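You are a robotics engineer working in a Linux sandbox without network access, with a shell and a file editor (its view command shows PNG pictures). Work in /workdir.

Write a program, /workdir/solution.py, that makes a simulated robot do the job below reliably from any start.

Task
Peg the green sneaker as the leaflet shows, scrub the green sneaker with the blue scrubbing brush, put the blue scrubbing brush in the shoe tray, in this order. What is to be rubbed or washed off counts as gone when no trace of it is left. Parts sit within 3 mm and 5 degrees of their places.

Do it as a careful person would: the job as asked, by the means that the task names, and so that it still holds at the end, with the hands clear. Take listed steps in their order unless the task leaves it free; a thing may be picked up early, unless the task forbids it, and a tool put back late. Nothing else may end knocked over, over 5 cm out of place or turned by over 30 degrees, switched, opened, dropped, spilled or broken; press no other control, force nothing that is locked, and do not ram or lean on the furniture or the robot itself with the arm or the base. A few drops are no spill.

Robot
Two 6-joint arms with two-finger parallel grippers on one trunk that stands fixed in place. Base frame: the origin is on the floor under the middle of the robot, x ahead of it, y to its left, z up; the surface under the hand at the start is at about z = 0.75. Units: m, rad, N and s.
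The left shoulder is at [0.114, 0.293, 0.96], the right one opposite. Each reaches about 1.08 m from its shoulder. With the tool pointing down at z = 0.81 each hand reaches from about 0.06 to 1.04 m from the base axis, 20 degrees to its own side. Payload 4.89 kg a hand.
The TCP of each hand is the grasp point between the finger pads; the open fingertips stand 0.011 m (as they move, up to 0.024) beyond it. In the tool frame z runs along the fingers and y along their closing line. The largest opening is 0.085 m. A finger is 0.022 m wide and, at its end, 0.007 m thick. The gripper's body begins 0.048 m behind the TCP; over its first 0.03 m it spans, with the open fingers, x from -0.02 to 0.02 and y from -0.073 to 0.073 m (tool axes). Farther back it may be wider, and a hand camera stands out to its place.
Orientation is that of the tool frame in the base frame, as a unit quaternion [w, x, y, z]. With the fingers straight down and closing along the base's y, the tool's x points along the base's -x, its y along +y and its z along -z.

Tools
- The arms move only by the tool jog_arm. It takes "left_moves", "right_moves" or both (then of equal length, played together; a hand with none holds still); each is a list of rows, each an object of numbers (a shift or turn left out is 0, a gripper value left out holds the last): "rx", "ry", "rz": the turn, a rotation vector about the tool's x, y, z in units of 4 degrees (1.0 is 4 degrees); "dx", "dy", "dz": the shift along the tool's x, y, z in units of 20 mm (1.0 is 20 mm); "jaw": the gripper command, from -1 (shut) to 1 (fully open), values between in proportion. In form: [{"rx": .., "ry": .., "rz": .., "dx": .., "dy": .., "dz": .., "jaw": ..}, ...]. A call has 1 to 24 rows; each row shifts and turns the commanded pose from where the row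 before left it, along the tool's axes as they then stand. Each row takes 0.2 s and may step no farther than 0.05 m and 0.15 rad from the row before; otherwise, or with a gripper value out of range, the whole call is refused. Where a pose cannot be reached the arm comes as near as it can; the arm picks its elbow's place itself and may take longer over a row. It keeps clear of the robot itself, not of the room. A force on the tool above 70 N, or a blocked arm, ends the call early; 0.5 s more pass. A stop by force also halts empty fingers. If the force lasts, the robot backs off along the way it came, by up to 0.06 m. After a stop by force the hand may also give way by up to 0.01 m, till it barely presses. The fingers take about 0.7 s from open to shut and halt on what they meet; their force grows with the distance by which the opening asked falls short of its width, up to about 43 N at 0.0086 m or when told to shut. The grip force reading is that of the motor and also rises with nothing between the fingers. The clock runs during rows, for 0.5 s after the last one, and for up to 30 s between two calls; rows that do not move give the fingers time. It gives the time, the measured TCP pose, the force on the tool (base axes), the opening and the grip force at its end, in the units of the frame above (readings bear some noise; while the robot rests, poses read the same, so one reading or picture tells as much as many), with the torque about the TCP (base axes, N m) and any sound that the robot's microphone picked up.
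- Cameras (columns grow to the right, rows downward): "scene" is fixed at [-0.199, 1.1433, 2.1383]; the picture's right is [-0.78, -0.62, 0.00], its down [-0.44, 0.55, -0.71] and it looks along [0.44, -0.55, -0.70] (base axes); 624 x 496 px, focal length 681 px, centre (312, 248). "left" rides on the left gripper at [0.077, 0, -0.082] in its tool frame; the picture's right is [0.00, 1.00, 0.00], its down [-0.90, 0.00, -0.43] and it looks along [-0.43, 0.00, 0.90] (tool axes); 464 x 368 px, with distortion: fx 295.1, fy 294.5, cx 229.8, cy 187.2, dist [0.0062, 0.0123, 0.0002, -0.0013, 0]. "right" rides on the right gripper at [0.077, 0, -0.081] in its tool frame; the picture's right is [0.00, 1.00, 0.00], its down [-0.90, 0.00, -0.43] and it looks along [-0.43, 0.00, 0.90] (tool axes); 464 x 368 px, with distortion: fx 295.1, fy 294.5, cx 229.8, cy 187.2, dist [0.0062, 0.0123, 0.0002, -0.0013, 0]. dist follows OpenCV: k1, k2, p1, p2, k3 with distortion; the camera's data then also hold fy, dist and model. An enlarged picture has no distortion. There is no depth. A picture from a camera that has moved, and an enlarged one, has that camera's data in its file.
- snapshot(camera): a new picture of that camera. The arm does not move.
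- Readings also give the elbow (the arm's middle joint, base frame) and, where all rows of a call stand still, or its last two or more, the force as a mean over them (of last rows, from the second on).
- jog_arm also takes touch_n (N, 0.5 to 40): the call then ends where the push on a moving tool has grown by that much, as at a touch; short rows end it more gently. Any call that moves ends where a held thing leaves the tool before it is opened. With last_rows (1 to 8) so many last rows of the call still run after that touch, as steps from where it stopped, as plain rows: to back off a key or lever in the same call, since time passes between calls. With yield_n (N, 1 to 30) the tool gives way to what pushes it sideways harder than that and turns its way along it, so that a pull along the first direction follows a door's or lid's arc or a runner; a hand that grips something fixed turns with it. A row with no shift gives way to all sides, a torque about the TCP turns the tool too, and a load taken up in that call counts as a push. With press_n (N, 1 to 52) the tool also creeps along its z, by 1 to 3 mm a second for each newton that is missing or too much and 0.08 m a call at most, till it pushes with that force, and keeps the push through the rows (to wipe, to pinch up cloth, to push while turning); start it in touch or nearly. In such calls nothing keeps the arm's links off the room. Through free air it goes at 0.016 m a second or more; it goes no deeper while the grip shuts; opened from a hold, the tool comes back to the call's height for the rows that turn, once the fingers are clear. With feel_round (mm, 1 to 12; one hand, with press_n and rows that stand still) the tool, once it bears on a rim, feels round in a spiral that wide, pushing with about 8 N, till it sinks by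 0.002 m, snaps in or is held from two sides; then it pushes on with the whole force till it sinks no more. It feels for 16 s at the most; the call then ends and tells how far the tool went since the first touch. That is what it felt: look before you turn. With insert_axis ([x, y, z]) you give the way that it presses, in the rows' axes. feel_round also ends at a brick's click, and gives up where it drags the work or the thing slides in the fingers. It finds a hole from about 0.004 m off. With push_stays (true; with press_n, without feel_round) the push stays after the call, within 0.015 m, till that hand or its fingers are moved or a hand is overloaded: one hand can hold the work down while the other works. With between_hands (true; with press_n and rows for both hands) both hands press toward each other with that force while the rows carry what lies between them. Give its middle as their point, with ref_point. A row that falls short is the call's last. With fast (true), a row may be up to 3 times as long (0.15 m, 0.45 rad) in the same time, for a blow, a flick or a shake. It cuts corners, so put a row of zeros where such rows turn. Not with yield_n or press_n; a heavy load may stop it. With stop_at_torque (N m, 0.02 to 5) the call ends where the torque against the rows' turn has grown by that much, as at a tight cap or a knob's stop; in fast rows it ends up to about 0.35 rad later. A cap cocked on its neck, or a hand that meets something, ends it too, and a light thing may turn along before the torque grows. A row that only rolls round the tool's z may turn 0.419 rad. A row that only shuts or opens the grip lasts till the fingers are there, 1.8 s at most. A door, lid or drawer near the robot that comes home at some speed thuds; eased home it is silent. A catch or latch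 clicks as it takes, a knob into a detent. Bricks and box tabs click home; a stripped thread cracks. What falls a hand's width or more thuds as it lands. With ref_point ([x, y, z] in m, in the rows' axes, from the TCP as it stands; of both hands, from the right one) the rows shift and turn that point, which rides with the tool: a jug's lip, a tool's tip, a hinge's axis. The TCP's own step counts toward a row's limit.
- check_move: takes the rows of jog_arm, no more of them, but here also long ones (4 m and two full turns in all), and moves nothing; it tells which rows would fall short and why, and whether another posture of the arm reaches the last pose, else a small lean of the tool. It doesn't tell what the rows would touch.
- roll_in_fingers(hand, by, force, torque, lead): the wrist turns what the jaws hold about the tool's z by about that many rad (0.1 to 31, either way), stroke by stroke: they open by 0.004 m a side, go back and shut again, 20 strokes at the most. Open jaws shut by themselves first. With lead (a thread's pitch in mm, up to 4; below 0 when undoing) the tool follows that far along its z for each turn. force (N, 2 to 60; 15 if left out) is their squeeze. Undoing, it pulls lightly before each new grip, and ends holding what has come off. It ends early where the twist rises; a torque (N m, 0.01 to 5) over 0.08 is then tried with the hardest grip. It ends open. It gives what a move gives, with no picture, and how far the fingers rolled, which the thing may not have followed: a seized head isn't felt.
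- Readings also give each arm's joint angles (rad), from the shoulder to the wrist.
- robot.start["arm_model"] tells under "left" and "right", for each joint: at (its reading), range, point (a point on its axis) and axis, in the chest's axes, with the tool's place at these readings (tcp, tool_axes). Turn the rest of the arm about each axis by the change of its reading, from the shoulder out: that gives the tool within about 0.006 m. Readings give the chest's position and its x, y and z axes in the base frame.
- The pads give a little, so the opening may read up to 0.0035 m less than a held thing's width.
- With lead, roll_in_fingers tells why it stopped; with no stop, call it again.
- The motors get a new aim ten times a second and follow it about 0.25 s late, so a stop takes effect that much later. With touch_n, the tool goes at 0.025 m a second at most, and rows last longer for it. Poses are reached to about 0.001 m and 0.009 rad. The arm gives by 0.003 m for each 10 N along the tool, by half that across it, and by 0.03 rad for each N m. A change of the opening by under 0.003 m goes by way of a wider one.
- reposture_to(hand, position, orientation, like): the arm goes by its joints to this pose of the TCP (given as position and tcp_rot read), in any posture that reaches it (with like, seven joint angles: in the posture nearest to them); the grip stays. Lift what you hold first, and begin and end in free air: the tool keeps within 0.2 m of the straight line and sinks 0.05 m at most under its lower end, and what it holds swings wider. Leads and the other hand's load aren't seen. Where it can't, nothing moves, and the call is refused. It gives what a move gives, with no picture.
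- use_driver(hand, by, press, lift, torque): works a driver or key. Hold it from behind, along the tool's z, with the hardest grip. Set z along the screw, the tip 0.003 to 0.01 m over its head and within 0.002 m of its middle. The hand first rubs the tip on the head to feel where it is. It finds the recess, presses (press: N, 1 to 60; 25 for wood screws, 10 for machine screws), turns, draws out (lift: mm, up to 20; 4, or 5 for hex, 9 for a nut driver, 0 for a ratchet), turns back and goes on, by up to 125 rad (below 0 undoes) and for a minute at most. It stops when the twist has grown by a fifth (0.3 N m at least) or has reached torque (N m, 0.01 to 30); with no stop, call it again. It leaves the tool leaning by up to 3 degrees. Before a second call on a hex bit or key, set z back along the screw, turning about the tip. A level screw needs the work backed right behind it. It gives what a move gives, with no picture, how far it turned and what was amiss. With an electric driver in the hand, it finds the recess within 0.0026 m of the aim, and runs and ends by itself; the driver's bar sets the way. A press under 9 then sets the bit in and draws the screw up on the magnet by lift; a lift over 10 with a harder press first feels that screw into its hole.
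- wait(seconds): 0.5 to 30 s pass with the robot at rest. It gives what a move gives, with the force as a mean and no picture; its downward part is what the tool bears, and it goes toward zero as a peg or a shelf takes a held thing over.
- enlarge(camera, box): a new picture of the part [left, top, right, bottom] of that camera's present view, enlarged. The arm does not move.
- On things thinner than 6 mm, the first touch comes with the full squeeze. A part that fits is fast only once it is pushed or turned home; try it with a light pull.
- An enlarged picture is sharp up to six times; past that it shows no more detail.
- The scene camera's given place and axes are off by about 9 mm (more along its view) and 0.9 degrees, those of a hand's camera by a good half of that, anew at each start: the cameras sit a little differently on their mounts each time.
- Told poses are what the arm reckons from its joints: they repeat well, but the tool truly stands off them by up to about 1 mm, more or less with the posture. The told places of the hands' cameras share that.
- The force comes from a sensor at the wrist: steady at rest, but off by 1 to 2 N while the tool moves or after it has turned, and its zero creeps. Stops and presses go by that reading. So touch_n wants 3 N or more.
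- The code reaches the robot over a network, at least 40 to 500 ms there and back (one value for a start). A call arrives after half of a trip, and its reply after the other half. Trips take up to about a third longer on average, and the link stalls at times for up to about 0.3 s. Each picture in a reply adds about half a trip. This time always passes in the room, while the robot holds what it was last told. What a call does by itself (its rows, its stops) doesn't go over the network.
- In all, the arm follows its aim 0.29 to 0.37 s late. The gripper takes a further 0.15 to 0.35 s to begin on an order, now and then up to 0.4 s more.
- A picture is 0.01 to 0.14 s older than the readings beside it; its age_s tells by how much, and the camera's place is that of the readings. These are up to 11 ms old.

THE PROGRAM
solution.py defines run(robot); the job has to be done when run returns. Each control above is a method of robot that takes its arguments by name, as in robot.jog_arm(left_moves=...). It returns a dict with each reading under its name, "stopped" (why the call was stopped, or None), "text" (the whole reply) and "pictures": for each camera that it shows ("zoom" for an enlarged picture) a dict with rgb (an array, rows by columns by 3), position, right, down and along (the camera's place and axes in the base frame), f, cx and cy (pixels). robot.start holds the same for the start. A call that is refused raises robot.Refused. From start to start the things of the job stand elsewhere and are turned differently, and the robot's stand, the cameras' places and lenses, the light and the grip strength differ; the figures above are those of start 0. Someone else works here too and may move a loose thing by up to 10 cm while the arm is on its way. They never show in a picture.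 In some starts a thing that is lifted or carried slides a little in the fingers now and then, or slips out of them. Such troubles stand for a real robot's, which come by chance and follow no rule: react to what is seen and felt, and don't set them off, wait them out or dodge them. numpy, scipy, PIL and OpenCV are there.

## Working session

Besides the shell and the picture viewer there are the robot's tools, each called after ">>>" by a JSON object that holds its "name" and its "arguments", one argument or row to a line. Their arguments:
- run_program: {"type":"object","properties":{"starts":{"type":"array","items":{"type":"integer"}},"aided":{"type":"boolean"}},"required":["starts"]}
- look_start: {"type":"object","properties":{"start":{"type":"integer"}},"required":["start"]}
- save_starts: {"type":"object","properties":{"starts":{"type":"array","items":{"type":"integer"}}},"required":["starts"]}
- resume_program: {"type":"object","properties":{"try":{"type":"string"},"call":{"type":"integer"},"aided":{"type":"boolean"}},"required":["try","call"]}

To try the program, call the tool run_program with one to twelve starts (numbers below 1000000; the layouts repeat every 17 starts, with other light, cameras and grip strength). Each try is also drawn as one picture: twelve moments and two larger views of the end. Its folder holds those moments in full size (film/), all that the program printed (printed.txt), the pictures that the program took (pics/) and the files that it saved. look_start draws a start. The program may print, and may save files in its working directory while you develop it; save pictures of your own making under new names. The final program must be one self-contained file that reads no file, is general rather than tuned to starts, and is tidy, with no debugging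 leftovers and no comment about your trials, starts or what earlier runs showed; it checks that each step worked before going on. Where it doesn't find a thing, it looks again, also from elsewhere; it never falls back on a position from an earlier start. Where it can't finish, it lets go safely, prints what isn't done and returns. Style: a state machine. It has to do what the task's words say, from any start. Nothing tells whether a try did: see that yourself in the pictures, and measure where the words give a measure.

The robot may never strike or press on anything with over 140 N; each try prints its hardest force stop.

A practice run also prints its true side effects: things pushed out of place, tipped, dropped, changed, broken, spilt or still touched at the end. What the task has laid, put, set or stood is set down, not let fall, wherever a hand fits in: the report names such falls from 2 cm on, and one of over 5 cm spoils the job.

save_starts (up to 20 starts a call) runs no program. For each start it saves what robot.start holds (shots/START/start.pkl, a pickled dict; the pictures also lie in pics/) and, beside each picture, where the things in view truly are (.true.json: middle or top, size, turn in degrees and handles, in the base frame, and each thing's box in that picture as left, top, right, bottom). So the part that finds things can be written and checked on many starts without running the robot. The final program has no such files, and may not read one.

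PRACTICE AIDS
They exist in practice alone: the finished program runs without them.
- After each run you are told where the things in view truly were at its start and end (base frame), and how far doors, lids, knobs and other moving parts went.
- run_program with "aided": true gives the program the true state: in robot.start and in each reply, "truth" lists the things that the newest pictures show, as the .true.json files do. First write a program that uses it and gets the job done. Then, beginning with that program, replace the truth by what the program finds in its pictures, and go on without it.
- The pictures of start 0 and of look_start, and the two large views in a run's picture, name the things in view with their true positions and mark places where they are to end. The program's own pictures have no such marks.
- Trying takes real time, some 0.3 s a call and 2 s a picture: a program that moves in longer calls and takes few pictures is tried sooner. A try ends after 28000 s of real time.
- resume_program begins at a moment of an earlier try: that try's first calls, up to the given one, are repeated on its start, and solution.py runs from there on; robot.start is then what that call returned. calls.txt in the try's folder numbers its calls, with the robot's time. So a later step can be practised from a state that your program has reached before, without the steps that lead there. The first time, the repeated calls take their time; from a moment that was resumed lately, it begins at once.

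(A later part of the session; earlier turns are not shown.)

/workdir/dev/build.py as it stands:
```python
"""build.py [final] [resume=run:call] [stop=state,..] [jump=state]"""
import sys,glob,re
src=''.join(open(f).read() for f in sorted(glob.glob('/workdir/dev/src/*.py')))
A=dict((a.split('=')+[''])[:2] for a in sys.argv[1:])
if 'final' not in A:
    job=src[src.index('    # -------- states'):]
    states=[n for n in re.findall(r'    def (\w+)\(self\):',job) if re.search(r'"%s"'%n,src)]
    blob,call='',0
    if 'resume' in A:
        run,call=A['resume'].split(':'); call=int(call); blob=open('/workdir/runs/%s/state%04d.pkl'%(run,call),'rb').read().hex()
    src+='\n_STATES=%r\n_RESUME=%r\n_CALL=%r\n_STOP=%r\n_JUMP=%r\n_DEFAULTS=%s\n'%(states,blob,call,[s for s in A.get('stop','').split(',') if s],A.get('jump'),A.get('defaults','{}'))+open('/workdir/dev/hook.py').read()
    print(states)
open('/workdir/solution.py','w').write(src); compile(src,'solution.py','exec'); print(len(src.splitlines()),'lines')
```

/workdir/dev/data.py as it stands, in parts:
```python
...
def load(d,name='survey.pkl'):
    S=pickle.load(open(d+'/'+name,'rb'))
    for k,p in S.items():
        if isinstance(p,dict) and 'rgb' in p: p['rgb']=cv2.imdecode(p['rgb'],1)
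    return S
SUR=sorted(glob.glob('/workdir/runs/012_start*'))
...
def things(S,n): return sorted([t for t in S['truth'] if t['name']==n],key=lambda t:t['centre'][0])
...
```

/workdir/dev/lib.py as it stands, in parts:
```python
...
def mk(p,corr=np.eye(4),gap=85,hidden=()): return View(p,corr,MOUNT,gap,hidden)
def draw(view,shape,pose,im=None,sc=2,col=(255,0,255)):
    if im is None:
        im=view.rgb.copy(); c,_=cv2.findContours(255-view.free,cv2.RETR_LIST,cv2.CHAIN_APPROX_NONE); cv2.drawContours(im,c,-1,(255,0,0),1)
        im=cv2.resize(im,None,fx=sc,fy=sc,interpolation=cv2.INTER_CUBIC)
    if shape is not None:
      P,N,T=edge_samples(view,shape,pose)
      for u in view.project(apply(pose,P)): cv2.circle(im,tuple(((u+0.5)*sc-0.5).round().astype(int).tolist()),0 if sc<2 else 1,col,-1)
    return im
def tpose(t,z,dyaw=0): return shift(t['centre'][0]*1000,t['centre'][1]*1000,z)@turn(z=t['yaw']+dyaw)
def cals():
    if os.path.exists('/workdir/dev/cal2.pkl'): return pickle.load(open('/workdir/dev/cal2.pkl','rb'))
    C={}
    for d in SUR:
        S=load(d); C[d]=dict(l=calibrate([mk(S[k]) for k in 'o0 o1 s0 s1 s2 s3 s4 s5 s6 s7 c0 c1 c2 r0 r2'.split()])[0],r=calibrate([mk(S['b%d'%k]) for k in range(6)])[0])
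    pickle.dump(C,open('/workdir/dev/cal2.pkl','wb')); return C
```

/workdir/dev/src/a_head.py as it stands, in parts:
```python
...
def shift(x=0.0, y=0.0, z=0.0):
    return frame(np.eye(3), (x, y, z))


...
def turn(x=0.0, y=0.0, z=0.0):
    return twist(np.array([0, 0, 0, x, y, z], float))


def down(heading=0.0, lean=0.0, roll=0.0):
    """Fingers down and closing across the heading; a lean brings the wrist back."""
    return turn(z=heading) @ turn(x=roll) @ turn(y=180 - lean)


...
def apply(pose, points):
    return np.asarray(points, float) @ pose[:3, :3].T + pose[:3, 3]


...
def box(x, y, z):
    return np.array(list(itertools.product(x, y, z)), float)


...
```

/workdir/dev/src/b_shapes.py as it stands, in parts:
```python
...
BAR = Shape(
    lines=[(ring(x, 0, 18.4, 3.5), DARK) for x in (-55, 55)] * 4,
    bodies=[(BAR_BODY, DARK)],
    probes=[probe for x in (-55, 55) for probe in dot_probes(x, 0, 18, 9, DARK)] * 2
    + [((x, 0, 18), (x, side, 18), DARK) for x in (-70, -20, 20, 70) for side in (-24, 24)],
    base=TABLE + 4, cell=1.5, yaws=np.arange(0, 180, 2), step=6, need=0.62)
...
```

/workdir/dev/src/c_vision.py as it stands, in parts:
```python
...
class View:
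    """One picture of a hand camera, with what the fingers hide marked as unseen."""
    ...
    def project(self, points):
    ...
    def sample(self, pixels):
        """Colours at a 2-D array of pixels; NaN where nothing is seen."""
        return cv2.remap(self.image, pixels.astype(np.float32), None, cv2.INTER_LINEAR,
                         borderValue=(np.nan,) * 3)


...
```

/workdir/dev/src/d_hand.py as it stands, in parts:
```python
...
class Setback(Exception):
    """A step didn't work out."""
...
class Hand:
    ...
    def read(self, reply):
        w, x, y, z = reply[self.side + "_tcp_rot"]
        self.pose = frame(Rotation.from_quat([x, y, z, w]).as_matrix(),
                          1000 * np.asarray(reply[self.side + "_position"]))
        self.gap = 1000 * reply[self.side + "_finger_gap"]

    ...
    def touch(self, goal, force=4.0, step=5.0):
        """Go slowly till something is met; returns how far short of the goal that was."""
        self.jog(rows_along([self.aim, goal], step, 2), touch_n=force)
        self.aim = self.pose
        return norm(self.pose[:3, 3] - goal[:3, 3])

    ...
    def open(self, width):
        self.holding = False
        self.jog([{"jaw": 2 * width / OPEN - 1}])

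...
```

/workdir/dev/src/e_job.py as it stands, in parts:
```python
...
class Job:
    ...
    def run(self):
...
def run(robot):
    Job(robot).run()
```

>>> {"name": "run_program", "arguments": {
  "starts": [34,35,36,37],
  "aided": true
}}

```text
start 34: the program ran to its end; ended at 88 s after 56 calls; force stops 0; side effects: cradle board is still touched; picture: runs/018_start34/film.png
truly, at the start (base frame, m): scrubbing cradle middle [0.615, 0.115, 0.779], turned -90.0 degrees; rest bar middle [0.789, 0.208, 0.763], turned 5.0 degrees; rest bar middle [0.842, 0.213, 0.763], turned 5.0 degrees; holding peg middle [0.888, 0.283, 0.802], turned -85.0 degrees; holding peg middle [0.894, 0.218, 0.802], turned -85.0 degrees; holding peg middle [0.9, 0.153, 0.802], turned -85.0 degrees; green sneaker middle [0.66, 0.446, 0.804], turned 0.0 degrees; blue scrubbing brush middle [0.575, -0.393, 0.765], turned -106.0 degrees; new stud middle [0.578, 0.623, 0.776], turned -90.0 degrees
truly, at the end (base frame, m): scrubbing cradle middle [0.615, 0.115, 0.779], turned -90.0 degrees; rest bar middle [0.615, 0.063, 0.763], turned 90.0 degrees; rest bar middle [0.843, 0.213, 0.763], turned 5.0 degrees; holding peg middle [0.888, 0.283, 0.802], turned -85.0 degrees; holding peg middle [0.894, 0.218, 0.802], turned -85.0 degrees; holding peg middle [0.9, 0.153, 0.802], turned -85.0 degrees; green sneaker middle [0.66, 0.446, 0.804], turned 0.0 degrees; blue scrubbing brush middle [0.575, -0.393, 0.765], turned -106.0 degrees; peg board middle [0.843, 0.213, 0.763], turned -85.0 degrees; black-bristled shoe brush middle [0.781, 0.02, 0.768], turned -108.0 degrees; left black boot middle [0.976, 0.003, 0.835], turned 1.0 degrees; cradle leaflet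 middle [1.04, 0.33, 0.883], turned -90.0 degrees; soap pump middle [0.699, -0.498, 0.912], slid to -0.0 (shut 0.0, open 0.01); right black boot middle [0.969, -0.103, 0.835], turned -6.0 degrees; pump top middle [0.698, -0.494, 0.823], turned -90.0 degrees; shoe tray middle [0.66, 0.445, 0.756], turned -90.0 degrees
truly, parts that move: soap pump slides from 0 (shut) to 10 (open) mm: -0 at the start, -0 to -0 on the way, -0 at the end
bars: the fingers met something over the bar
bars: the fingers met something over the bar
Not done: bars

start 35: the program ran to its end; ended at 100 s after 52 calls; force stops 0; side effects: cradle board is still touched; picture: runs/018_start35/film.png
truly, at the start (base frame, m): scrubbing cradle middle [0.597, 0.117, 0.779], turned -90.0 degrees; rest bar middle [0.781, 0.22, 0.763], turned 0.0 degrees; rest bar middle [0.835, 0.22, 0.763], turned 0.0 degrees; holding peg middle [0.887, 0.285, 0.802], turned -90.0 degrees; holding peg middle [0.887, 0.22, 0.802], turned -90.0 degrees; holding peg middle [0.887, 0.155, 0.802], turned -90.0 degrees; green sneaker middle [0.652, 0.47, 0.804], turned 0.0 degrees; blue scrubbing brush middle [0.565, -0.399, 0.765], turned -123.0 degrees; new stud middle [0.578, 0.623, 0.776], turned -90.0 degrees
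truly, at the end (base frame, m): scrubbing cradle middle [0.597, 0.117, 0.779], turned -90.0 degrees; rest bar middle [0.597, 0.066, 0.763], turned 90.0 degrees; rest bar middle [0.835, 0.22, 0.763], turned 0.0 degrees; holding peg middle [0.887, 0.285, 0.802], turned -90.0 degrees; holding peg middle [0.887, 0.22, 0.802], turned -90.0 degrees; holding peg middle [0.887, 0.155, 0.802], turned -90.0 degrees; green sneaker middle [0.652, 0.47, 0.804], turned 0.0 degrees; blue scrubbing brush middle [0.565, -0.399, 0.765], turned -123.0 degrees; peg board middle [0.836, 0.22, 0.763], turned -90.0 degrees; black-bristled shoe brush middle [0.781, 0.019, 0.768], turned -108.0 degrees; left black boot middle [0.976, 0.003, 0.835], turned 1.0 degrees; cradle leaflet middle [1.037, 0.316, 0.883], turned -89.0 degrees; soap pump middle [0.699, -0.498, 0.912], slid to -0.0 (shut 0.0, open 0.01); right black boot middle [0.969, -0.103, 0.835], turned -6.0 degrees; pump top middle [0.698, -0.494, 0.823], turned -90.0 degrees; shoe tray middle [0.652, 0.469, 0.756], turned -90.0 degrees
truly, parts that move: soap pump slides from 0 (shut) to 10 (open) mm: -0 at the start, -0 to -0 on the way, -0 at the end
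bars: the fingers met something over the bar
bars: the fingers met something over the bar
Not done: bars

start 36: the program ran to its end; ended at 86 s after 53 calls; force stops 0; side effects: cradle board is still touched; picture: runs/018_start36/film.png
truly, at the start (base frame, m): scrubbing cradle middle [0.656, -0.026, 0.779], turned -92.0 degrees; rest bar middle [0.831, 0.07, 0.763], turned 0.0 degrees; rest bar middle [0.885, 0.07, 0.763], turned 0.0 degrees; holding peg middle [0.937, 0.135, 0.802], turned -90.0 degrees; holding peg middle [0.937, 0.07, 0.802], turned -90.0 degrees; holding peg middle [0.937, 0.005, 0.802], turned -90.0 degrees; green sneaker middle [0.71, 0.296, 0.804], turned 0.0 degrees; blue scrubbing brush middle [0.609, -0.554, 0.765], turned -101.0 degrees; new stud middle [0.628, 0.473, 0.776], turned -90.0 degrees
truly, at the end (base frame, m): scrubbing cradle middle [0.656, -0.026, 0.779], turned -92.0 degrees; rest bar middle [0.654, -0.077, 0.763], turned 88.0 degrees; rest bar middle [0.885, 0.07, 0.763], turned 0.0 degrees; holding peg middle [0.937, 0.135, 0.802], turned -90.0 degrees; holding peg middle [0.937, 0.07, 0.802], turned -90.0 degrees; holding peg middle [0.937, 0.005, 0.802], turned -90.0 degrees; green sneaker middle [0.71, 0.296, 0.804], turned 0.0 degrees; blue scrubbing brush middle [0.609, -0.554, 0.765], turned -101.0 degrees; peg board middle [0.886, 0.07, 0.763], turned -90.0 degrees; black-bristled shoe brush middle [0.831, -0.13, 0.768], turned -108.0 degrees; left black boot middle [1.026, -0.147, 0.835], turned 1.0 degrees; cradle leaflet middle [1.073, 0.194, 0.883], turned -89.0 degrees; shoe tray middle [0.71, 0.295, 0.756], turned -90.0 degrees; right black boot middle [1.019,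 -0.253, 0.835], turned -6.0 degrees; brass wire brush middle [0.822, -0.301, 0.76], turned -83.0 degrees; black detail brush middle [0.845, -0.324, 0.76], turned -85.0 degrees
truly, parts that move: soap pump slides from 0 (shut) to 10 (open) mm: -0 at the start, -0 to -0 on the way, -0 at the end
bars: the fingers met something over the bar
bars: the fingers met something over the bar
Not done: bars

start 37: the program ran to its end; ended at 96 s after 53 calls; force stops 0; side effects: cradle board is still touched; picture: runs/018_start37/film.png
truly, at the start (base frame, m): scrubbing cradle middle [0.66, 0.119, 0.779], turned -90.0 degrees; rest bar middle [0.831, 0.22, 0.763], turned 0.0 degrees; rest bar middle [0.885, 0.22, 0.763], turned 0.0 degrees; holding peg middle [0.937, 0.285, 0.802], turned -90.0 degrees; holding peg middle [0.937, 0.22, 0.802], turned -90.0 degrees; holding peg middle [0.937, 0.155, 0.802], turned -90.0 degrees; green sneaker middle [0.708, 0.464, 0.804], turned 2.0 degrees; blue scrubbing brush middle [0.565, -0.317, 0.765], turned 89.0 degrees; shoe tray middle [0.709, 0.464, 0.756], turned -88.0 degrees; new stud middle [0.628, 0.623, 0.776], turned -90.0 degrees; new stud middle [0.682, 0.623, 0.776], turned -90.0 degrees; new stud middle [0.628, 0.677, 0.776], turned -90.0 degrees; stud block middle [0.655, 0.65, 0.759], turned -90.0 degrees; new stud middle [0.682, 0.677, 0.776], turned -90.0 degrees
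truly, at the end (base frame, m): scrubbing cradle middle [0.66, 0.119, 0.779], turned -90.0 degrees; rest bar middle [0.659, 0.068, 0.763], turned 90.0 degrees; rest bar middle [0.885, 0.22, 0.763], turned 0.0 degrees; holding peg middle [0.937, 0.285, 0.802], turned -90.0 degrees; holding peg middle [0.937, 0.22, 0.802], turned -90.0 degrees; holding peg middle [0.937, 0.155, 0.802], turned -90.0 degrees; green sneaker middle [0.708, 0.464, 0.804], turned 2.0 degrees; blue scrubbing brush middle [0.565, -0.317, 0.765], turned 89.0 degrees; peg board middle [0.886, 0.22, 0.763], turned -90.0 degrees; black-bristled shoe brush middle [0.831, 0.02, 0.768], turned -108.0 degrees; left black boot middle [1.026, 0.003, 0.835], turned 1.0 degrees; cradle leaflet middle [1.079, 0.328, 0.883], turned -92.0 degrees; right black boot middle [1.019, -0.103, 0.835], turned -6.0 degrees; soap pump middle [0.749, -0.498, 0.912], slid to -0.0 (shut 0.0, open 0.01); black detail brush middle [0.845, -0.174, 0.76], turned -85.0 degrees; boot lace end middle [0.998, -0.141, 0.818]
truly, parts that move: soap pump slides from 0 (shut) to 10 (open) mm: -0 at the start, -0 to -0 on the way, -0 at the end; white cleaner spray button slides from 0 (shut) to 4 (open) mm: -0 at the start, -0 to -0 on the way, -0 at the end
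bars: the fingers met something over the bar
bars: the fingers met something over the bar
Not done: bars
```

```bash
cd /workdir/runs; cut -c1-260 018_start35/log.txt | grep -v snapshot | sed -n '9,200p'; grep -B6 SETBACK 018_start3[467]/log.txt | grep touch | cut -c1-200
```

```text
  14   25.1    jog l 5   [ 696.   199.5 1165.7] F [0.1, 0.2, -0.4] M [-0.03, 0.03, 0.0] gap 0.0851 0.0  
  15   25.1 STATE bars
  16   28.1    jog l 5   [ 627.7   70.5 1017.2] F [0.4, 0.1, 0.2] M [-0.04, 0.08, 0.01] gap 0.0851 0.1  
  17   28.1      fit CRADLE (596.9 117.0 749.9 | yaw -89.6 tilt 0.2) q 0.90 d [-3.  -1.1 -0.1  0.2 -0.1  0.4]
  17   28.1      fit CRADLE (597.0 103.2 750.0 | yaw -89.5 tilt 0.2) q 0.54 d [-5.2 -5.  -0.   0.2 -0.   0.5]
  17   28.1      detect CRADLE 1
  17   28.1      fit BAR (591.4 67.8 754.0 | yaw 2.0 tilt 0.2) q 0.14 d [-5.8  1.9 -0.  -0.   0.   1.6]
  17   28.1      fit BAR (592.5 215.3 753.8 | yaw 2.9 tilt 0.2) q 0.20 d [-3.6 -1.7 -0.   0.   0.   2.5]
  18   31.2    jog l 6   [841.3 170.  997.8] F [0.6, -0.2, 0.4] M [0.01, 0.08, -0.02] gap 0.0851 0.0  
  19   31.2      fit BAR (931.1 194.8 753.9 | yaw 91.2 tilt 0.0) q 0.53 d [-0.7 -0.1 -0.1 -0.   0.  -0.8]
  19   31.2      fit BAR (929.6 278.6 754.4 | yaw 91.9 tilt 0.1) q 0.52 d [ 0.6 -0.1  0.4  0.  -0.1 -0.1]
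  19   31.2      fit BAR (835.0 220.2 753.8 | yaw 90.0 tilt 0.0) q 0.86 d [ 0.7 -0.  -0.2  0.   0.  -0. ]
  19   31.2      fit BAR (966.0 186.3 754.1 | yaw 53.3 tilt 0.0) q 0.66 d [-0.7  0.7  0.1  0.  -0.  -0.7]
  19   31.2      fit BAR (781.4 220.2 753.8 | yaw 90.2 tilt 0.0) q 0.81 d [-0.8 -0.4 -0.2  0.   0.   0.2]
  19   31.2      fit BAR (882.6 193.2 754.3 | yaw 30.5 tilt 0.1) q 0.57 d [ 0.8  2.1  0.3  0.  -0.1  0.5]
  19   31.2      detect BAR 3
  19   31.2      fit PEG (887.2 285.4 776.1 | yaw -0.8 tilt 0.0) q 1.00 d [ 4.2  4.4  0.1 -0.  -0.  -0.8]
  19   31.2      fit PEG (887.3 220.3 776.0 | yaw -1.1 tilt 0.0) q 1.00 d [ 4.3  5.3 -0.   0.   0.  -1.1]
  19   31.2      fit PEG (887.7 155.1 776.0 | yaw -4.1 tilt 0.0) q 1.00 d [-1.3  6.1 -0.   0.   0.  -4.1]
  19   31.2      fit PEG (887.2 285.4 776.0 | yaw -0.4 tilt 0.0) q 1.00 d [ -7.8 -10.6   0.   -0.   -0.   -0.4]
  19   31.2      fit PEG (887.3 220.3 776.0 | yaw -1.1 tilt 0.0) q 1.00 d [-7.7 -9.7 -0.   0.   0.  -1.1]
  19   31.2      detect PEG 3
  20   34.5    jog l 1  0.0117647058823529 [841.3 169.9 997.4] F [0.3, 0.3, -0.2] M [-0.06, 0.03, 0.0] gap 0.0433 0.1  
  21   38.7    jog l 15   [780.9 220.  856. ] F [-0.6, -1.1, -0.3] M [0.13, -0.11, 0.08] gap 0.0433 0.0  
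  22   38.7      fit BAR (781.2 219.7 753.6 | yaw 90.1 tilt 0.0) q 0.83 d [-0.5  0.2 -0.2  0.  -0.  -0.1]
  23   40.8    jog l 3   [780.6 220.1 825.7] F [-1.0, -1.0, -0.2] M [0.13, -0.17, 0.08] gap 0.0433 0.0  
  24   43.6    jog l 9 {'touch_n': 5}  [780.5 220.2 781.1] F [-0.3, 0.1, -0.2] M [-0.03, -0.04, -0.01] gap 0.0433 0.1  
  25   46.1    jog l 1  -1.0 [780.4 220.2 781.2] F [0.2, -0.2, 0.1] M [-0.03, 0.0, -0.01] gap 0.03 29.3  
  26   47.7    jog l 3   [780.5 220.2 801.1] F [0.3, -0.5, -1.8] M [0.07, 0.04, -0.01] gap 0.03 30.1  
  27   53.1    jog l 22   [595.1  67.2 816.7] F [0.9, 0.6, -0.8] M [-0.11, 0.18, -0.08] gap 0.03 29.6  
  28   53.1      in_hand BAR (595.5 67.0 789.7 | yaw -0.4 tilt 0.5) q 0.80 of 1 slid [ 0.4  0.3 -0.3  0.1  0.   0.2]
  29   55.1    jog l 2   [596.6  65.9 801.2] F [1.1, 0.9, -0.9] M [-0.16, 0.17, -0.07] gap 0.03 29.9  
  30   57.2    jog l 5 {'touch_n': 6}  [596.8  66.1 781.4] F [0.8, -0.1, 0.3] M [-0.01, -0.15, 0.02] gap 0.03 30.2 stopped in row 5 (left hand): the force on the tool changed by as much as was asked; the commanded pose now li {'stopped in row 5 (left hand)': "
  31   59.4    jog l 6 {'press_n': 12, 'insert_axis': [0.0, -0.0, 1.0]}  [596.8  66.1 781.3] F [-3.6, 1.8, 10.4] M [-0.04, -0.39, 0.05] gap 0.03 29.5  
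  32   61.4    jog l 1  0.03529411764705892 [596.8  66.  781.3] F [-0.1, -0.4, 0.0] M [0.06, -0.04, 0.0] gap 0.0445 0.2  
  33   63.0    jog l 3   [596.9  66.1 816. ] F [-0.2, 0.2, -0.8] M [-0.04, -0.02, -0.05] gap 0.0445 0.1  
  34   64.2    jog l 1   [596.8  66.  821. ] F [0.3, -0.2, -0.2] M [0.03, 0.04, -0.04] gap 0.0445 0.1  
  34   64.2 STATE bars
  35   66.2    jog l 5   [ 615.3  117.4 1007.2] F [0.0, -0.4, -0.1] M [0.08, -0.01, -0.03] gap 0.0445 0.1  
  36   66.2      fit CRADLE (596.9 116.8 749.9 | yaw -89.6 tilt 0.1) q 0.91 d [-3.8 -4.  -0.1  0.1  0.   0.4]
  36   66.2      fit CRADLE (596.8 129.9 750.2 | yaw -89.6 tilt 0.0) q 0.58 d [ 3.1 -4.1  0.2  0.  -0.   0.4]
  36   66.2      fit CRADLE (597.0 104.5 750.1 | yaw -89.5 tilt 0.1) q 0.57 d [-11.5  -3.9   0.1   0.1   0.    0.5]
  36   66.2      detect CRADLE 1
  36   66.2      fit BAR (597.7 66.2 753.9 | yaw 0.1 tilt 0.1) q 0.82 d [ 0.5  0.5 -0.   0.   0.  -0.4]
  36   66.2      fit BAR (592.5 219.9 753.9 | yaw -0.8 tilt 0.1) q 0.08 d [-3.6  3.2  0.  -0.  -0.  -1.2]
  37   69.2    jog l 6   [842.  170.9 998. ] F [0.0, -0.6, -0.5] M [0.09, 0.0, -0.01] gap 0.0445 0.1  
  38   69.2      fit BAR (835.3 220.0 753.7 | yaw 89.9 tilt 0.0) q 0.87 d [ 0.5 -0.3 -0.3  0.   0.   1.9]
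  38   69.2      fit BAR (882.8 193.1 754.3 | yaw 30.3 tilt 0.1) q 0.58 d [ 0.9  1.9  0.3  0.  -0.1  0.3]
  38   69.2      fit BAR (821.0 112.3 753.7 | yaw 75.3 tilt 0.0) q 0.53 d [-0.4 -1.2 -0.3  0.  -0.   1.3]
  38   69.2      fit BAR (929.7 278.5 754.4 | yaw 91.8 tilt 0.1) q 0.56 d [ 0.5 -0.2  0.4  0.  -0.1 -0.2]
  38   69.2      fit BAR (883.0 248.6 754.0 | yaw 151.4 tilt 0.0) q 0.59 d [ 0.3 -0.5 -0.   0.   0.   1.4]
  38   69.2      fit BAR (881.8 304.5 754.0 | yaw 32.6 tilt 0.0) q 0.56 d [ 0.3 -2.6  0.  -0.  -0.  -1.4]
  38   69.2      detect BAR 1
  38   69.2      fit PEG (887.4 285.3 776.0 | yaw -1.1 tilt 0.0) q 1.00 d [ 1.4  1.3  0.  -0.  -0.  -1.1]
  38   69.2      fit PEG (887.7 154.8 776.0 | yaw 1.2 tilt 0.0) q 1.00 d [ 1.7  5.8 -0.  -0.   0.   1.2]
  38   69.2      fit PEG (887.5 220.2 776.0 | yaw -1.4 tilt 0.1) q 1.00 d [ 4.5  5.2 -0.   0.1  0.  -1.4]
  38   69.2      fit PEG (887.4 285.3 776.1 | yaw -1.1 tilt 0.0) q 1.00 d [16.4 13.3  0.1 -0.  -0.  -1.1]
  38   69.2      fit PEG (887.5 285.3 776.0 | yaw 4.4 tilt 0.0) q 1.00 d [-10.5 -13.7   0.   -0.   -0.    4.4]
  38   69.2      detect PEG 3
  39   71.9    jog l 1  0.0117647058823529 [842.  171.  997.6] F [-0.1, 0.1, -0.2] M [-0.02, 0.01, -0.01] gap 0.0433 0.0  
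  40   76.0    jog l 15   [833.3 188.4 855.9] F [-1.0, -1.0, -0.2] M [0.15, -0.16, 0.09] gap 0.0433 0.1  
  41   76.0      fit BAR (835.1 219.7 753.5 | yaw 90.0 tilt 0.0) q 0.85 d [-0.3  0.2 -0.2  0.  -0.   0. ]
  42   78.1    jog l 3   [832.6 188.3 825.8] F [-1.2, -1.0, 0.0] M [0.16, -0.19, 0.11] gap 0.0433 0.0  
  43   80.9    jog l 9 {'touch_n': 5}  [832.7 188.4 788.5] F [-0.6, 0.2, 0.5] M [-0.04, -0.03, 0.0] gap 0.0433 0.0 stopped in row 9 (left hand): the force on the tool changed by as much as was asked; the commanded pose now li {'stopped in row 9 (left hand)': "
  43   80.9 SETBACK the fingers met something over the bar
  43   80.9 STATE bars
  44   85.1    jog l 16   [ 615.4  117.2 1007.9] F [1.4, 0.8, 0.0] M [-0.12, 0.23, -0.08] gap 0.0433 0.0  
  45   85.1      fit CRADLE (596.8 117.1 750.1 | yaw -89.6 tilt 0.1) q 0.91 d [-0.4 -4.1  0.1  0.1 -0.   0.4]
  45   85.1      fit CRADLE (596.7 130.1 750.3 | yaw -89.5 tilt 0.1) q 0.59 d [ 2.2 -8.2  0.3  0.  -0.  -2.5]
  45   85.1      detect CRADLE 1
  45   85.1      fit BAR (597.6 66.6 754.1 | yaw -0.0 tilt 0.1) q 0.80 d [ 0.4  0.5 -0.   0.   0.  -0.5]
  45   85.1      fit BAR (591.2 216.6 754.1 | yaw 3.3 tilt 0.1) q 0.10 d [-4.8 -0.5  0.  -0.  -0.   2.8]
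  46   88.2    jog l 6   [842.9 169.9 998.4] F [1.4, 1.5, -0.3] M [-0.24, 0.24, -0.07] gap 0.0437 0.1  
  47   88.2      fit BAR (835.0 220.0 753.7 | yaw 89.9 tilt 0.0) q 0.86 d [ 0.5  0.  -0.3  0.   0.   1.9]
  47   88.2      fit BAR (923.3 197.1 754.3 | yaw 100.0 tilt 0.0) q 0.53 d [-1.1  2.   0.3  0.  -0.  -0. ]
  47   88.2      fit BAR (929.7 278.3 754.3 | yaw 91.7 tilt 0.1) q 0.51 d [ 1.8 -1.7  0.3  0.  -0.1  1.7]
  47   88.2      fit BAR (821.3 112.2 753.9 | yaw 75.8 tilt 0.0) q 0.54 d [-0.5 -1.4 -0.1  0.  -0.   1.8]
  47   88.2      fit BAR (882.4 193.2 754.3 | yaw 30.5 tilt 0.1) q 0.57 d [ 0.6  2.2  0.3  0.  -0.1  0.5]
  47   88.2      detect BAR 1
  47   88.2      fit PEG (887.1 285.3 776.0 | yaw -0.8 tilt 0.0) q 1.00 d [ 1.1  1.3  0.  -0.  -0.  -0.8]
  47   88.2      fit PEG (887.6 154.9 776.0 | yaw 0.1 tilt 0.0) q 1.00 d [ 1.6  5.9  0.  -0.   0.   0.1]
  47   88.2      fit PEG (887.3 220.2 776.0 | yaw -0.4 tilt 0.0) q 1.00 d [ 4.3  5.2  0.   0.   0.  -0.4]
  47   88.2      fit PEG (887.1 285.3 776.1 | yaw -0.6 tilt 0.0) q 1.00 d [16.1 13.3  0.1 -0.  -0.  -0.6]
  47   88.2      fit PEG (887.2 285.3 776.0 | yaw 3.7 tilt 0.0) q 1.00 d [-10.8 -13.7   0.   -0.   -0.    3.7]
  47   88.2      detect PEG 3
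  48   90.3    jog l 1  0.0117647058823529 [843.  170.  997.9] F [1.3, 1.1, -0.2] M [-0.18, 0.2, -0.09] gap 0.0433 0.1  
  49   94.3    jog l 15   [833.1 188.2 856. ] F [0.7, -0.2, 0.3] M [0.03, 0.1, 0.0] gap 0.0433 0.0  
  50   94.3      fit BAR (835.1 219.8 753.7 | yaw 90.0 tilt 0.1) q 0.87 d [-0.2 -0.1 -0.   0.  -0.   0.1]
  51   96.5    jog l 3   [833.4 188.5 826.1] F [0.0, 0.3, 0.1] M [-0.04, 0.0, -0.02] gap 0.0433 0.1  
  52   99.4    jog l 10 {'touch_n': 5}  [832.9 188.  788.5] F [-0.8, -0.1, 0.9] M [0.01, -0.02, 0.02] gap 0.0433 0.2 stopped in row 10 (left hand): the force on the tool changed by as much as was asked; the commanded pose now l {'stopped in row 10 (left hand)'
  52   99.4 SETBACK the fingers met something over the bar
  52   99.4 END
018_start34/log.txt-  45   70.8    jog l 9 {'touch_n': 5}  [844.6 180.9 787.9] F [0.4, -0.6, 0.7] M [0.07, 0.01, -0.01] gap 0.0431 0.1 stopped in row 9 (left hand): the force on the tool changed by as
018_start34/log.txt-  56   88.3    jog l 10 {'touch_n': 5}  [844.7 180.9 787.7] F [-0.8, -0.1, 0.9] M [-0.01, 0.01, 0.01] gap 0.0431 0.1 stopped in row 10 (left hand): the force on the tool changed by
018_start36/log.txt-  44   70.5    jog l 10 {'touch_n': 5}  [884.3  37.7 789.1] F [0.4, 0.1, 0.8] M [0.03, 0.04, 0.02] gap 0.0432 0.8 stopped in row 10 (left hand): the force on the tool changed by as
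018_start36/log.txt-  53   86.3    jog l 9 {'touch_n': 5}  [883.8  37.4 789. ] F [-0.3, -0.4, 0.4] M [0.05, -0.08, 0.01] gap 0.0432 0.1 stopped in row 9 (left hand): the force on the tool changed by a
018_start37/log.txt-  44   79.0    jog l 10 {'touch_n': 5}  [883.3 188.5 789. ] F [-1.1, 0.1, 0.4] M [-0.02, -0.08, 0.01] gap 0.0432 0.0 stopped in row 10 (left hand): the force on the tool changed by
018_start37/log.txt-  53   95.9    jog l 10 {'touch_n': 5}  [881.8 187.9 788.7] F [-0.2, 0.0, -0.4] M [0.04, -0.01, 0.01] gap 0.0432 0.1 stopped in row 10 (left hand): the force on the tool changed by
```

```bash
cd /workdir/runs; ls 018_start35/film; python -c "
import cv2; im=cv2.imread('018_start35/film.png'); print(im.shape); cv2.imwrite('/tmp/m.png',im[-im.shape[0]*2//5:])"
```

```text
00_0s.png
01_5s.png
02_19s.png
03_25s.png
04_39s.png
05_46s.png
06_59s.png
07_66s.png
08_78s.png
09_85s.png
10_96s.png
11_100s.png
(1000, 1280, 3)
```

View /tmp/m.png

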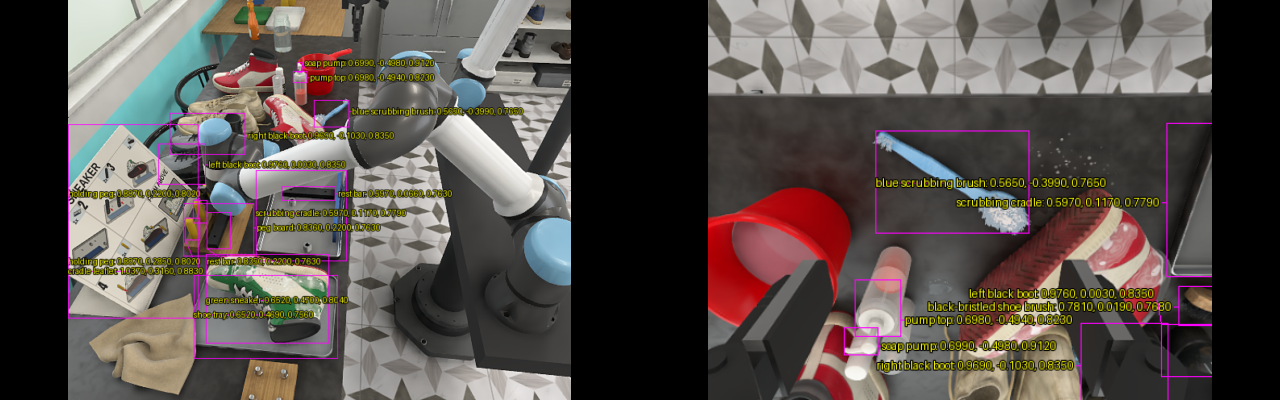

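```bash
cd /workdir/dev; cat > ed.py <<'E'
class F:
    def __init__(s,name): import glob; s.p=glob.glob('/workdir/dev/src/%s_*.py'%name)[0]; s.s=open(s.p).read()
    def rep(s,a,b):
        assert s.s.count(a)==1,(a,s.s.count(a)); s.s=s.s.replace(a,b); open(s.p,'w').write(s.s); return s
    def between(s,a,b,new):
        i=s.s.index(a); j=s.s.index(b,i); s.s=s.s[:i]+new+s.s[j:]; open(s.p,'w').write(s.s); return s
E
python - <<'E'
from ed import F
e=F('e')
e.rep("grip = grip @ shift(x - np.copysign(32.5, x), 0, 18) @ turn(x=-np.copysign(7, y)) @ shift(z=-18)","grip = grip @ shift(x - np.copysign(32.5, x), -np.copysign(2.7, y), 10)\n                grip = grip @ turn(x=-np.copysign(4, y)) @ shift(z=-10)")
e.rep("grip_for, 75, 43)","grip_for, 75, 40)")
e.rep("""        if hand.touch(grip, 5) > 5:
            raise Setback("the fingers met something over the bar")""","""        if hand.touch(grip, 5) > 8:
            raise Setback("the fingers met something over the bar")""")
e.rep("grip = shift(apply(inv(hand.pose), bar[:3, 3])[0], 0, 27.5) @ down()","grip = shift(*apply(inv(hand.pose), bar[:3, 3]) * (1, 0, 1)) @ down()")
b=F('b')
b.rep('Shape = namedtuple("Shape", "lines bodies probes base cell yaws step need")','Shape = namedtuple("Shape", "lines bodies probes base cell yaws step need plain", defaults=[None])')
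b.rep("step=6, need=0.62)","step=6, need=0.62,\n    plain=box((-75, -68, *range(-42, 43, 7), 68, 75), (-9, 0, 9), (18,)))")
c=F('c')
c.rep("if share >= shape.need and all(","if share >= shape.need and is_plain(view, shape, pose) and all(")
c.rep("def detect(view",'''def is_plain(view, shape, pose):
    """Whether the part of a thing that has no marks shows none."""
    if shape.plain is None:
        return True
    colours = view.sample(view.project(apply(pose, shape.plain))[None])[0]
    colours = colours[np.isfinite(colours[:, 0])]
    return len(colours) > 10 and np.percentile(abs(colours - np.median(colours, 0)).max(1), 85) < 0.06


def detect(view''')
E
cat >> lib.py <<'E'
def vload(run,n,pre='v'):
    d=pickle.load(open('/workdir/runs/%s/%s%04d.pkl'%(run,pre,n),'rb')); p=dict(d['pic']); p['rgb']=cv2.imdecode(p['rgb'],1); v=View(p,d['corr'],d['mount'],d['gap']); v.truth=d['truth']; return v
def vfits(run,n): return [f for f in pickle.load(open('/workdir/runs/%s/fits.pkl'%run,'rb')) if f[0]==n]
def vshow(run,n,sc=1,qmin=0.0):
    v=vload(run,n); im=draw(v,None,None,sc=sc); F=vfits(run,n)
    for name in {f[1] for f in F}:
        best=max(f[4] for f in F if f[1]==name)
        for f in F:
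            if f[1]==name and f[4]>=max(qmin,min(best,0.65)) and name!='?': draw(v,globals()[name],f[3],im,sc)
    cv2.putText(im,'%s %d'%(run[-7:],n),(3,12),0,0.45,(255,255,0)); return im
E
python - <<'E'
from lib import *
C=cals(); q=[]
for d in SUR:
    S=load(d)
    for k in ('r0','r1','r2'):
        v=mk(S[k],C[d]['l'])
        for t in things(S,'rest bar'):
            c=v.sample(v.project(apply(tpose(t,754,90),BAR.plain))[None])[0]; c=c[np.isfinite(c[:,0])]; q.append(np.percentile(abs(c-np.median(c,0)).max(1),85))
print(np.sort(q)[-10:]*100)
v=vload('018_start35',19); print([p[:2,3] for p in detect(v,BAR,shift(820,170),150,6)])
E
python build.py
```

```text
[1.87 1.9  1.9  1.94 1.95 2.02 2.03 2.06 2.12 2.13]
[array([835.02, 220.15]), array([781.4 , 220.16])]
['survey', 'bars', 'lay_sneaker', 'pegs', 'fetch_brush', 'scrub', 'inspect', 'stow']
990 lines
```

>>> {"name": "run_program", "arguments": {
  "starts": [34,35,36,37],
  "aided": true
}}

```text
start 34: the program ran to its end; ended at 129 s after 69 calls; force stops 0; side effects: green sneaker is still touched; picture: runs/019_start34/film.png
truly, at the start (base frame, m): scrubbing cradle middle [0.615, 0.115, 0.779], turned -90.0 degrees; rest bar middle [0.789, 0.208, 0.763], turned 5.0 degrees; rest bar middle [0.842, 0.213, 0.763], turned 5.0 degrees; holding peg middle [0.888, 0.283, 0.802], turned -85.0 degrees; holding peg middle [0.894, 0.218, 0.802], turned -85.0 degrees; holding peg middle [0.9, 0.153, 0.802], turned -85.0 degrees; green sneaker middle [0.66, 0.446, 0.804], turned 0.0 degrees; blue scrubbing brush middle [0.575, -0.393, 0.765], turned -106.0 degrees; new stud middle [0.578, 0.623, 0.776], turned -90.0 degrees
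truly, at the end (base frame, m): scrubbing cradle middle [0.614, 0.115, 0.779], turned -90.0 degrees; rest bar middle [0.613, 0.215, 0.763], turned 89.0 degrees; holding peg middle [0.889, 0.283, 0.802], turned -85.0 degrees; holding peg middle [0.895, 0.218, 0.802], turned -85.0 degrees; holding peg middle [0.901, 0.153, 0.802], turned -85.0 degrees; green sneaker middle [0.611, 0.115, 0.823], turned -89.0 degrees; blue scrubbing brush middle [0.575, -0.393, 0.765], turned -106.0 degrees; shoe tray top [0.659, 0.447, 0.754], turned -90.0 degrees; black-bristled shoe brush middle [0.781, 0.02, 0.768], turned -108.0 degrees; brass wire brush middle [0.772, -0.151, 0.76], turned -83.0 degrees; soap pump middle [0.699, -0.498, 0.912], slid to -0.0 (shut 0.0, open 0.01); black detail brush middle [0.795, -0.174, 0.76], turned -85.0 degrees; pump top middle [0.698, -0.494, 0.823], turned -90.0 degrees; right red sneaker middle [0.735, -0.246, 0.801], turned -41.0 degrees; soap pump bottle middle [0.698, -0.494, 0.813], turned -90.0 degrees; blue-bristled block brush middle [0.858, -0.167, 0.767], turned 170.0 degrees
truly, parts that move: soap pump slides from 0 (shut) to 10 (open) mm: -0 at the start, -0 to -0 on the way, -0 at the end
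lay_sneaker: the sneaker met something over the bars
Not done: lay_sneaker

start 35: the program ran to its end; ended at 129 s after 66 calls; force stops 0; side effects: green sneaker is still touched; picture: runs/019_start35/film.png
truly, at the start (base frame, m): scrubbing cradle middle [0.597, 0.117, 0.779], turned -90.0 degrees; rest bar middle [0.781, 0.22, 0.763], turned 0.0 degrees; rest bar middle [0.835, 0.22, 0.763], turned 0.0 degrees; holding peg middle [0.887, 0.285, 0.802], turned -90.0 degrees; holding peg middle [0.887, 0.22, 0.802], turned -90.0 degrees; holding peg middle [0.887, 0.155, 0.802], turned -90.0 degrees; green sneaker middle [0.652, 0.47, 0.804], turned 0.0 degrees; blue scrubbing brush middle [0.565, -0.399, 0.765], turned -123.0 degrees; new stud middle [0.578, 0.623, 0.776], turned -90.0 degrees
truly, at the end (base frame, m): scrubbing cradle middle [0.597, 0.117, 0.779], turned -90.0 degrees; rest bar middle [0.597, 0.066, 0.763], turned 90.0 degrees; rest bar middle [0.597, 0.217, 0.763], turned 91.0 degrees; holding peg middle [0.887, 0.285, 0.802], turned -90.0 degrees; holding peg middle [0.887, 0.22, 0.802], turned -90.0 degrees; holding peg middle [0.888, 0.155, 0.802], turned -90.0 degrees; green sneaker middle [0.592, 0.118, 0.826], turned -89.0 degrees; blue scrubbing brush middle [0.565, -0.399, 0.765], turned -123.0 degrees; shoe tray top [0.651, 0.47, 0.754], turned -90.0 degrees; black-bristled shoe brush middle [0.781, 0.019, 0.768], turned -108.0 degrees; soap pump middle [0.699, -0.498, 0.912], slid to -0.0 (shut 0.0, open 0.01); brass wire brush middle [0.772, -0.151, 0.76], turned -83.0 degrees; pump top middle [0.698, -0.494, 0.823], turned -90.0 degrees; black detail brush middle [0.795, -0.174, 0.76],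 turned -85.0 degrees; right red sneaker middle [0.735, -0.247, 0.801], turned -41.0 degrees; soap pump bottle middle [0.698, -0.494, 0.813], turned -90.0 degrees
truly, parts that move: soap pump slides from 0 (shut) to 10 (open) mm: -0 at the start, -0 to -0 on the way, -0 at the end
lay_sneaker: the sneaker met something over the bars
Not done: lay_sneaker

start 36: the program ran to its end; ended at 85 s after 52 calls; force stops 0; side effects: cradle board is still touched; picture: runs/019_start36/film.png
truly, at the start (base frame, m): scrubbing cradle middle [0.656, -0.026, 0.779], turned -92.0 degrees; rest bar middle [0.831, 0.07, 0.763], turned 0.0 degrees; rest bar middle [0.885, 0.07, 0.763], turned 0.0 degrees; holding peg middle [0.937, 0.135, 0.802], turned -90.0 degrees; holding peg middle [0.937, 0.07, 0.802], turned -90.0 degrees; holding peg middle [0.937, 0.005, 0.802], turned -90.0 degrees; green sneaker middle [0.71, 0.296, 0.804], turned 0.0 degrees; blue scrubbing brush middle [0.609, -0.554, 0.765], turned -101.0 degrees; new stud middle [0.628, 0.473, 0.776], turned -90.0 degrees
truly, at the end (base frame, m): scrubbing cradle middle [0.656, -0.026, 0.779], turned -92.0 degrees; rest bar middle [0.654, -0.077, 0.763], turned 88.0 degrees; rest bar middle [0.886, 0.07, 0.763], turned 0.0 degrees; holding peg middle [0.938, 0.135, 0.802], turned -90.0 degrees; holding peg middle [0.938, 0.07, 0.802], turned -90.0 degrees; holding peg middle [0.938, 0.005, 0.802], turned -90.0 degrees; green sneaker middle [0.71, 0.296, 0.804], turned 0.0 degrees; blue scrubbing brush middle [0.609, -0.554, 0.765], turned -101.0 degrees; peg board middle [0.887, 0.07, 0.763], turned -90.0 degrees; black-bristled shoe brush middle [0.831, -0.13, 0.768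], turned -108.0 degrees; left black boot middle [1.026, -0.147, 0.835], turned 1.0 degrees; cradle leaflet middle [1.073, 0.194, 0.883], turned -89.0 degrees; right black boot middle [1.019, -0.253, 0.835], turned -6.0 degrees; shoe tray middle [0.71, 0.295, 0.756], turned -90.0 degrees; brass wire brush middle [0.822, -0.301, 0.76], turned -83.0 degrees; black detail brush middle [0.845, -0.324, 0.76], turned -85.0 degrees
truly, parts that move: soap pump slides from 0 (shut) to 10 (open) mm: -0 at the start, -0 to -0 on the way, -0 at the end
bars: the fingers met something over the bar
bars: the fingers met something over the bar
Not done: bars

start 37: the program ran to its end; ended at 160 s after 69 calls; force stops 0; side effects: green sneaker is still touched; picture: runs/019_start37/film.png
truly, at the start (base frame, m): scrubbing cradle middle [0.66, 0.119, 0.779], turned -90.0 degrees; rest bar middle [0.831, 0.22, 0.763], turned 0.0 degrees; rest bar middle [0.885, 0.22, 0.763], turned 0.0 degrees; holding peg middle [0.937, 0.285, 0.802], turned -90.0 degrees; holding peg middle [0.937, 0.22, 0.802], turned -90.0 degrees; holding peg middle [0.937, 0.155, 0.802], turned -90.0 degrees; green sneaker middle [0.708, 0.464, 0.804], turned 2.0 degrees; blue scrubbing brush middle [0.565, -0.317, 0.765], turned 89.0 degrees; shoe tray middle [0.709, 0.464, 0.756], turned -88.0 degrees; new stud middle [0.628, 0.623, 0.776], turned -90.0 degrees; new stud middle [0.682, 0.623, 0.776], turned -90.0 degrees; new stud middle [0.628, 0.677, 0.776], turned -90.0 degrees; stud block middle [0.655, 0.65, 0.759], turned -90.0 degrees; new stud middle [0.682, 0.677, 0.776], turned -90.0 degrees
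truly, at the end (base frame, m): scrubbing cradle middle [0.658, 0.119, 0.779], turned -91.0 degrees; holding peg middle [0.938, 0.22, 0.802], turned -90.0 degrees; green sneaker middle [0.654, 0.12, 0.824], turned -89.0 degrees; blue scrubbing brush middle [0.565, -0.317, 0.765], turned 89.0 degrees; black-bristled shoe brush middle [0.831, 0.02, 0.768], turned -108.0 degrees; black detail brush middle [0.845, -0.174, 0.76], turned -85.0 degrees; soap pump middle [0.749, -0.498, 0.912], slid to -0.0 (shut 0.0, open 0.01); right red sneaker middle [0.785, -0.246, 0.801], turned -41.0 degrees; pump top middle [0.748, -0.494, 0.823], turned -90.0 degrees; peg board middle [0.886, 0.22, 0.763], turned -90.0 degrees; blue-bristled block brush middle [0.908, -0.167, 0.767], turned 170.0 degrees; soap pump bottle middle [0.748, -0.494, 0.813], turned -90.0 degrees; left black boot middle [1.026, 0.003, 0.835], turned 1.0 degrees; right black boot middle [1.019, -0.103, 0.835], turned -6.0 degrees; red water dipper middle [0.687, -0.692, 0.812], turned -102.0 degrees; boot lace end middle [0.998, -0.141, 0.818]
truly, parts that move: soap pump slides from 0 (shut) to 10 (open) mm: -0 at the start, -0 to -0 on the way, -0 at the end; white cleaner spray button slides from 0 (shut) to 4 (open) mm: -0 at the start, -0 to -0 on the way, -0 at the end
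lay_sneaker: the sneaker met something over the bars
Not done: lay_sneaker
```

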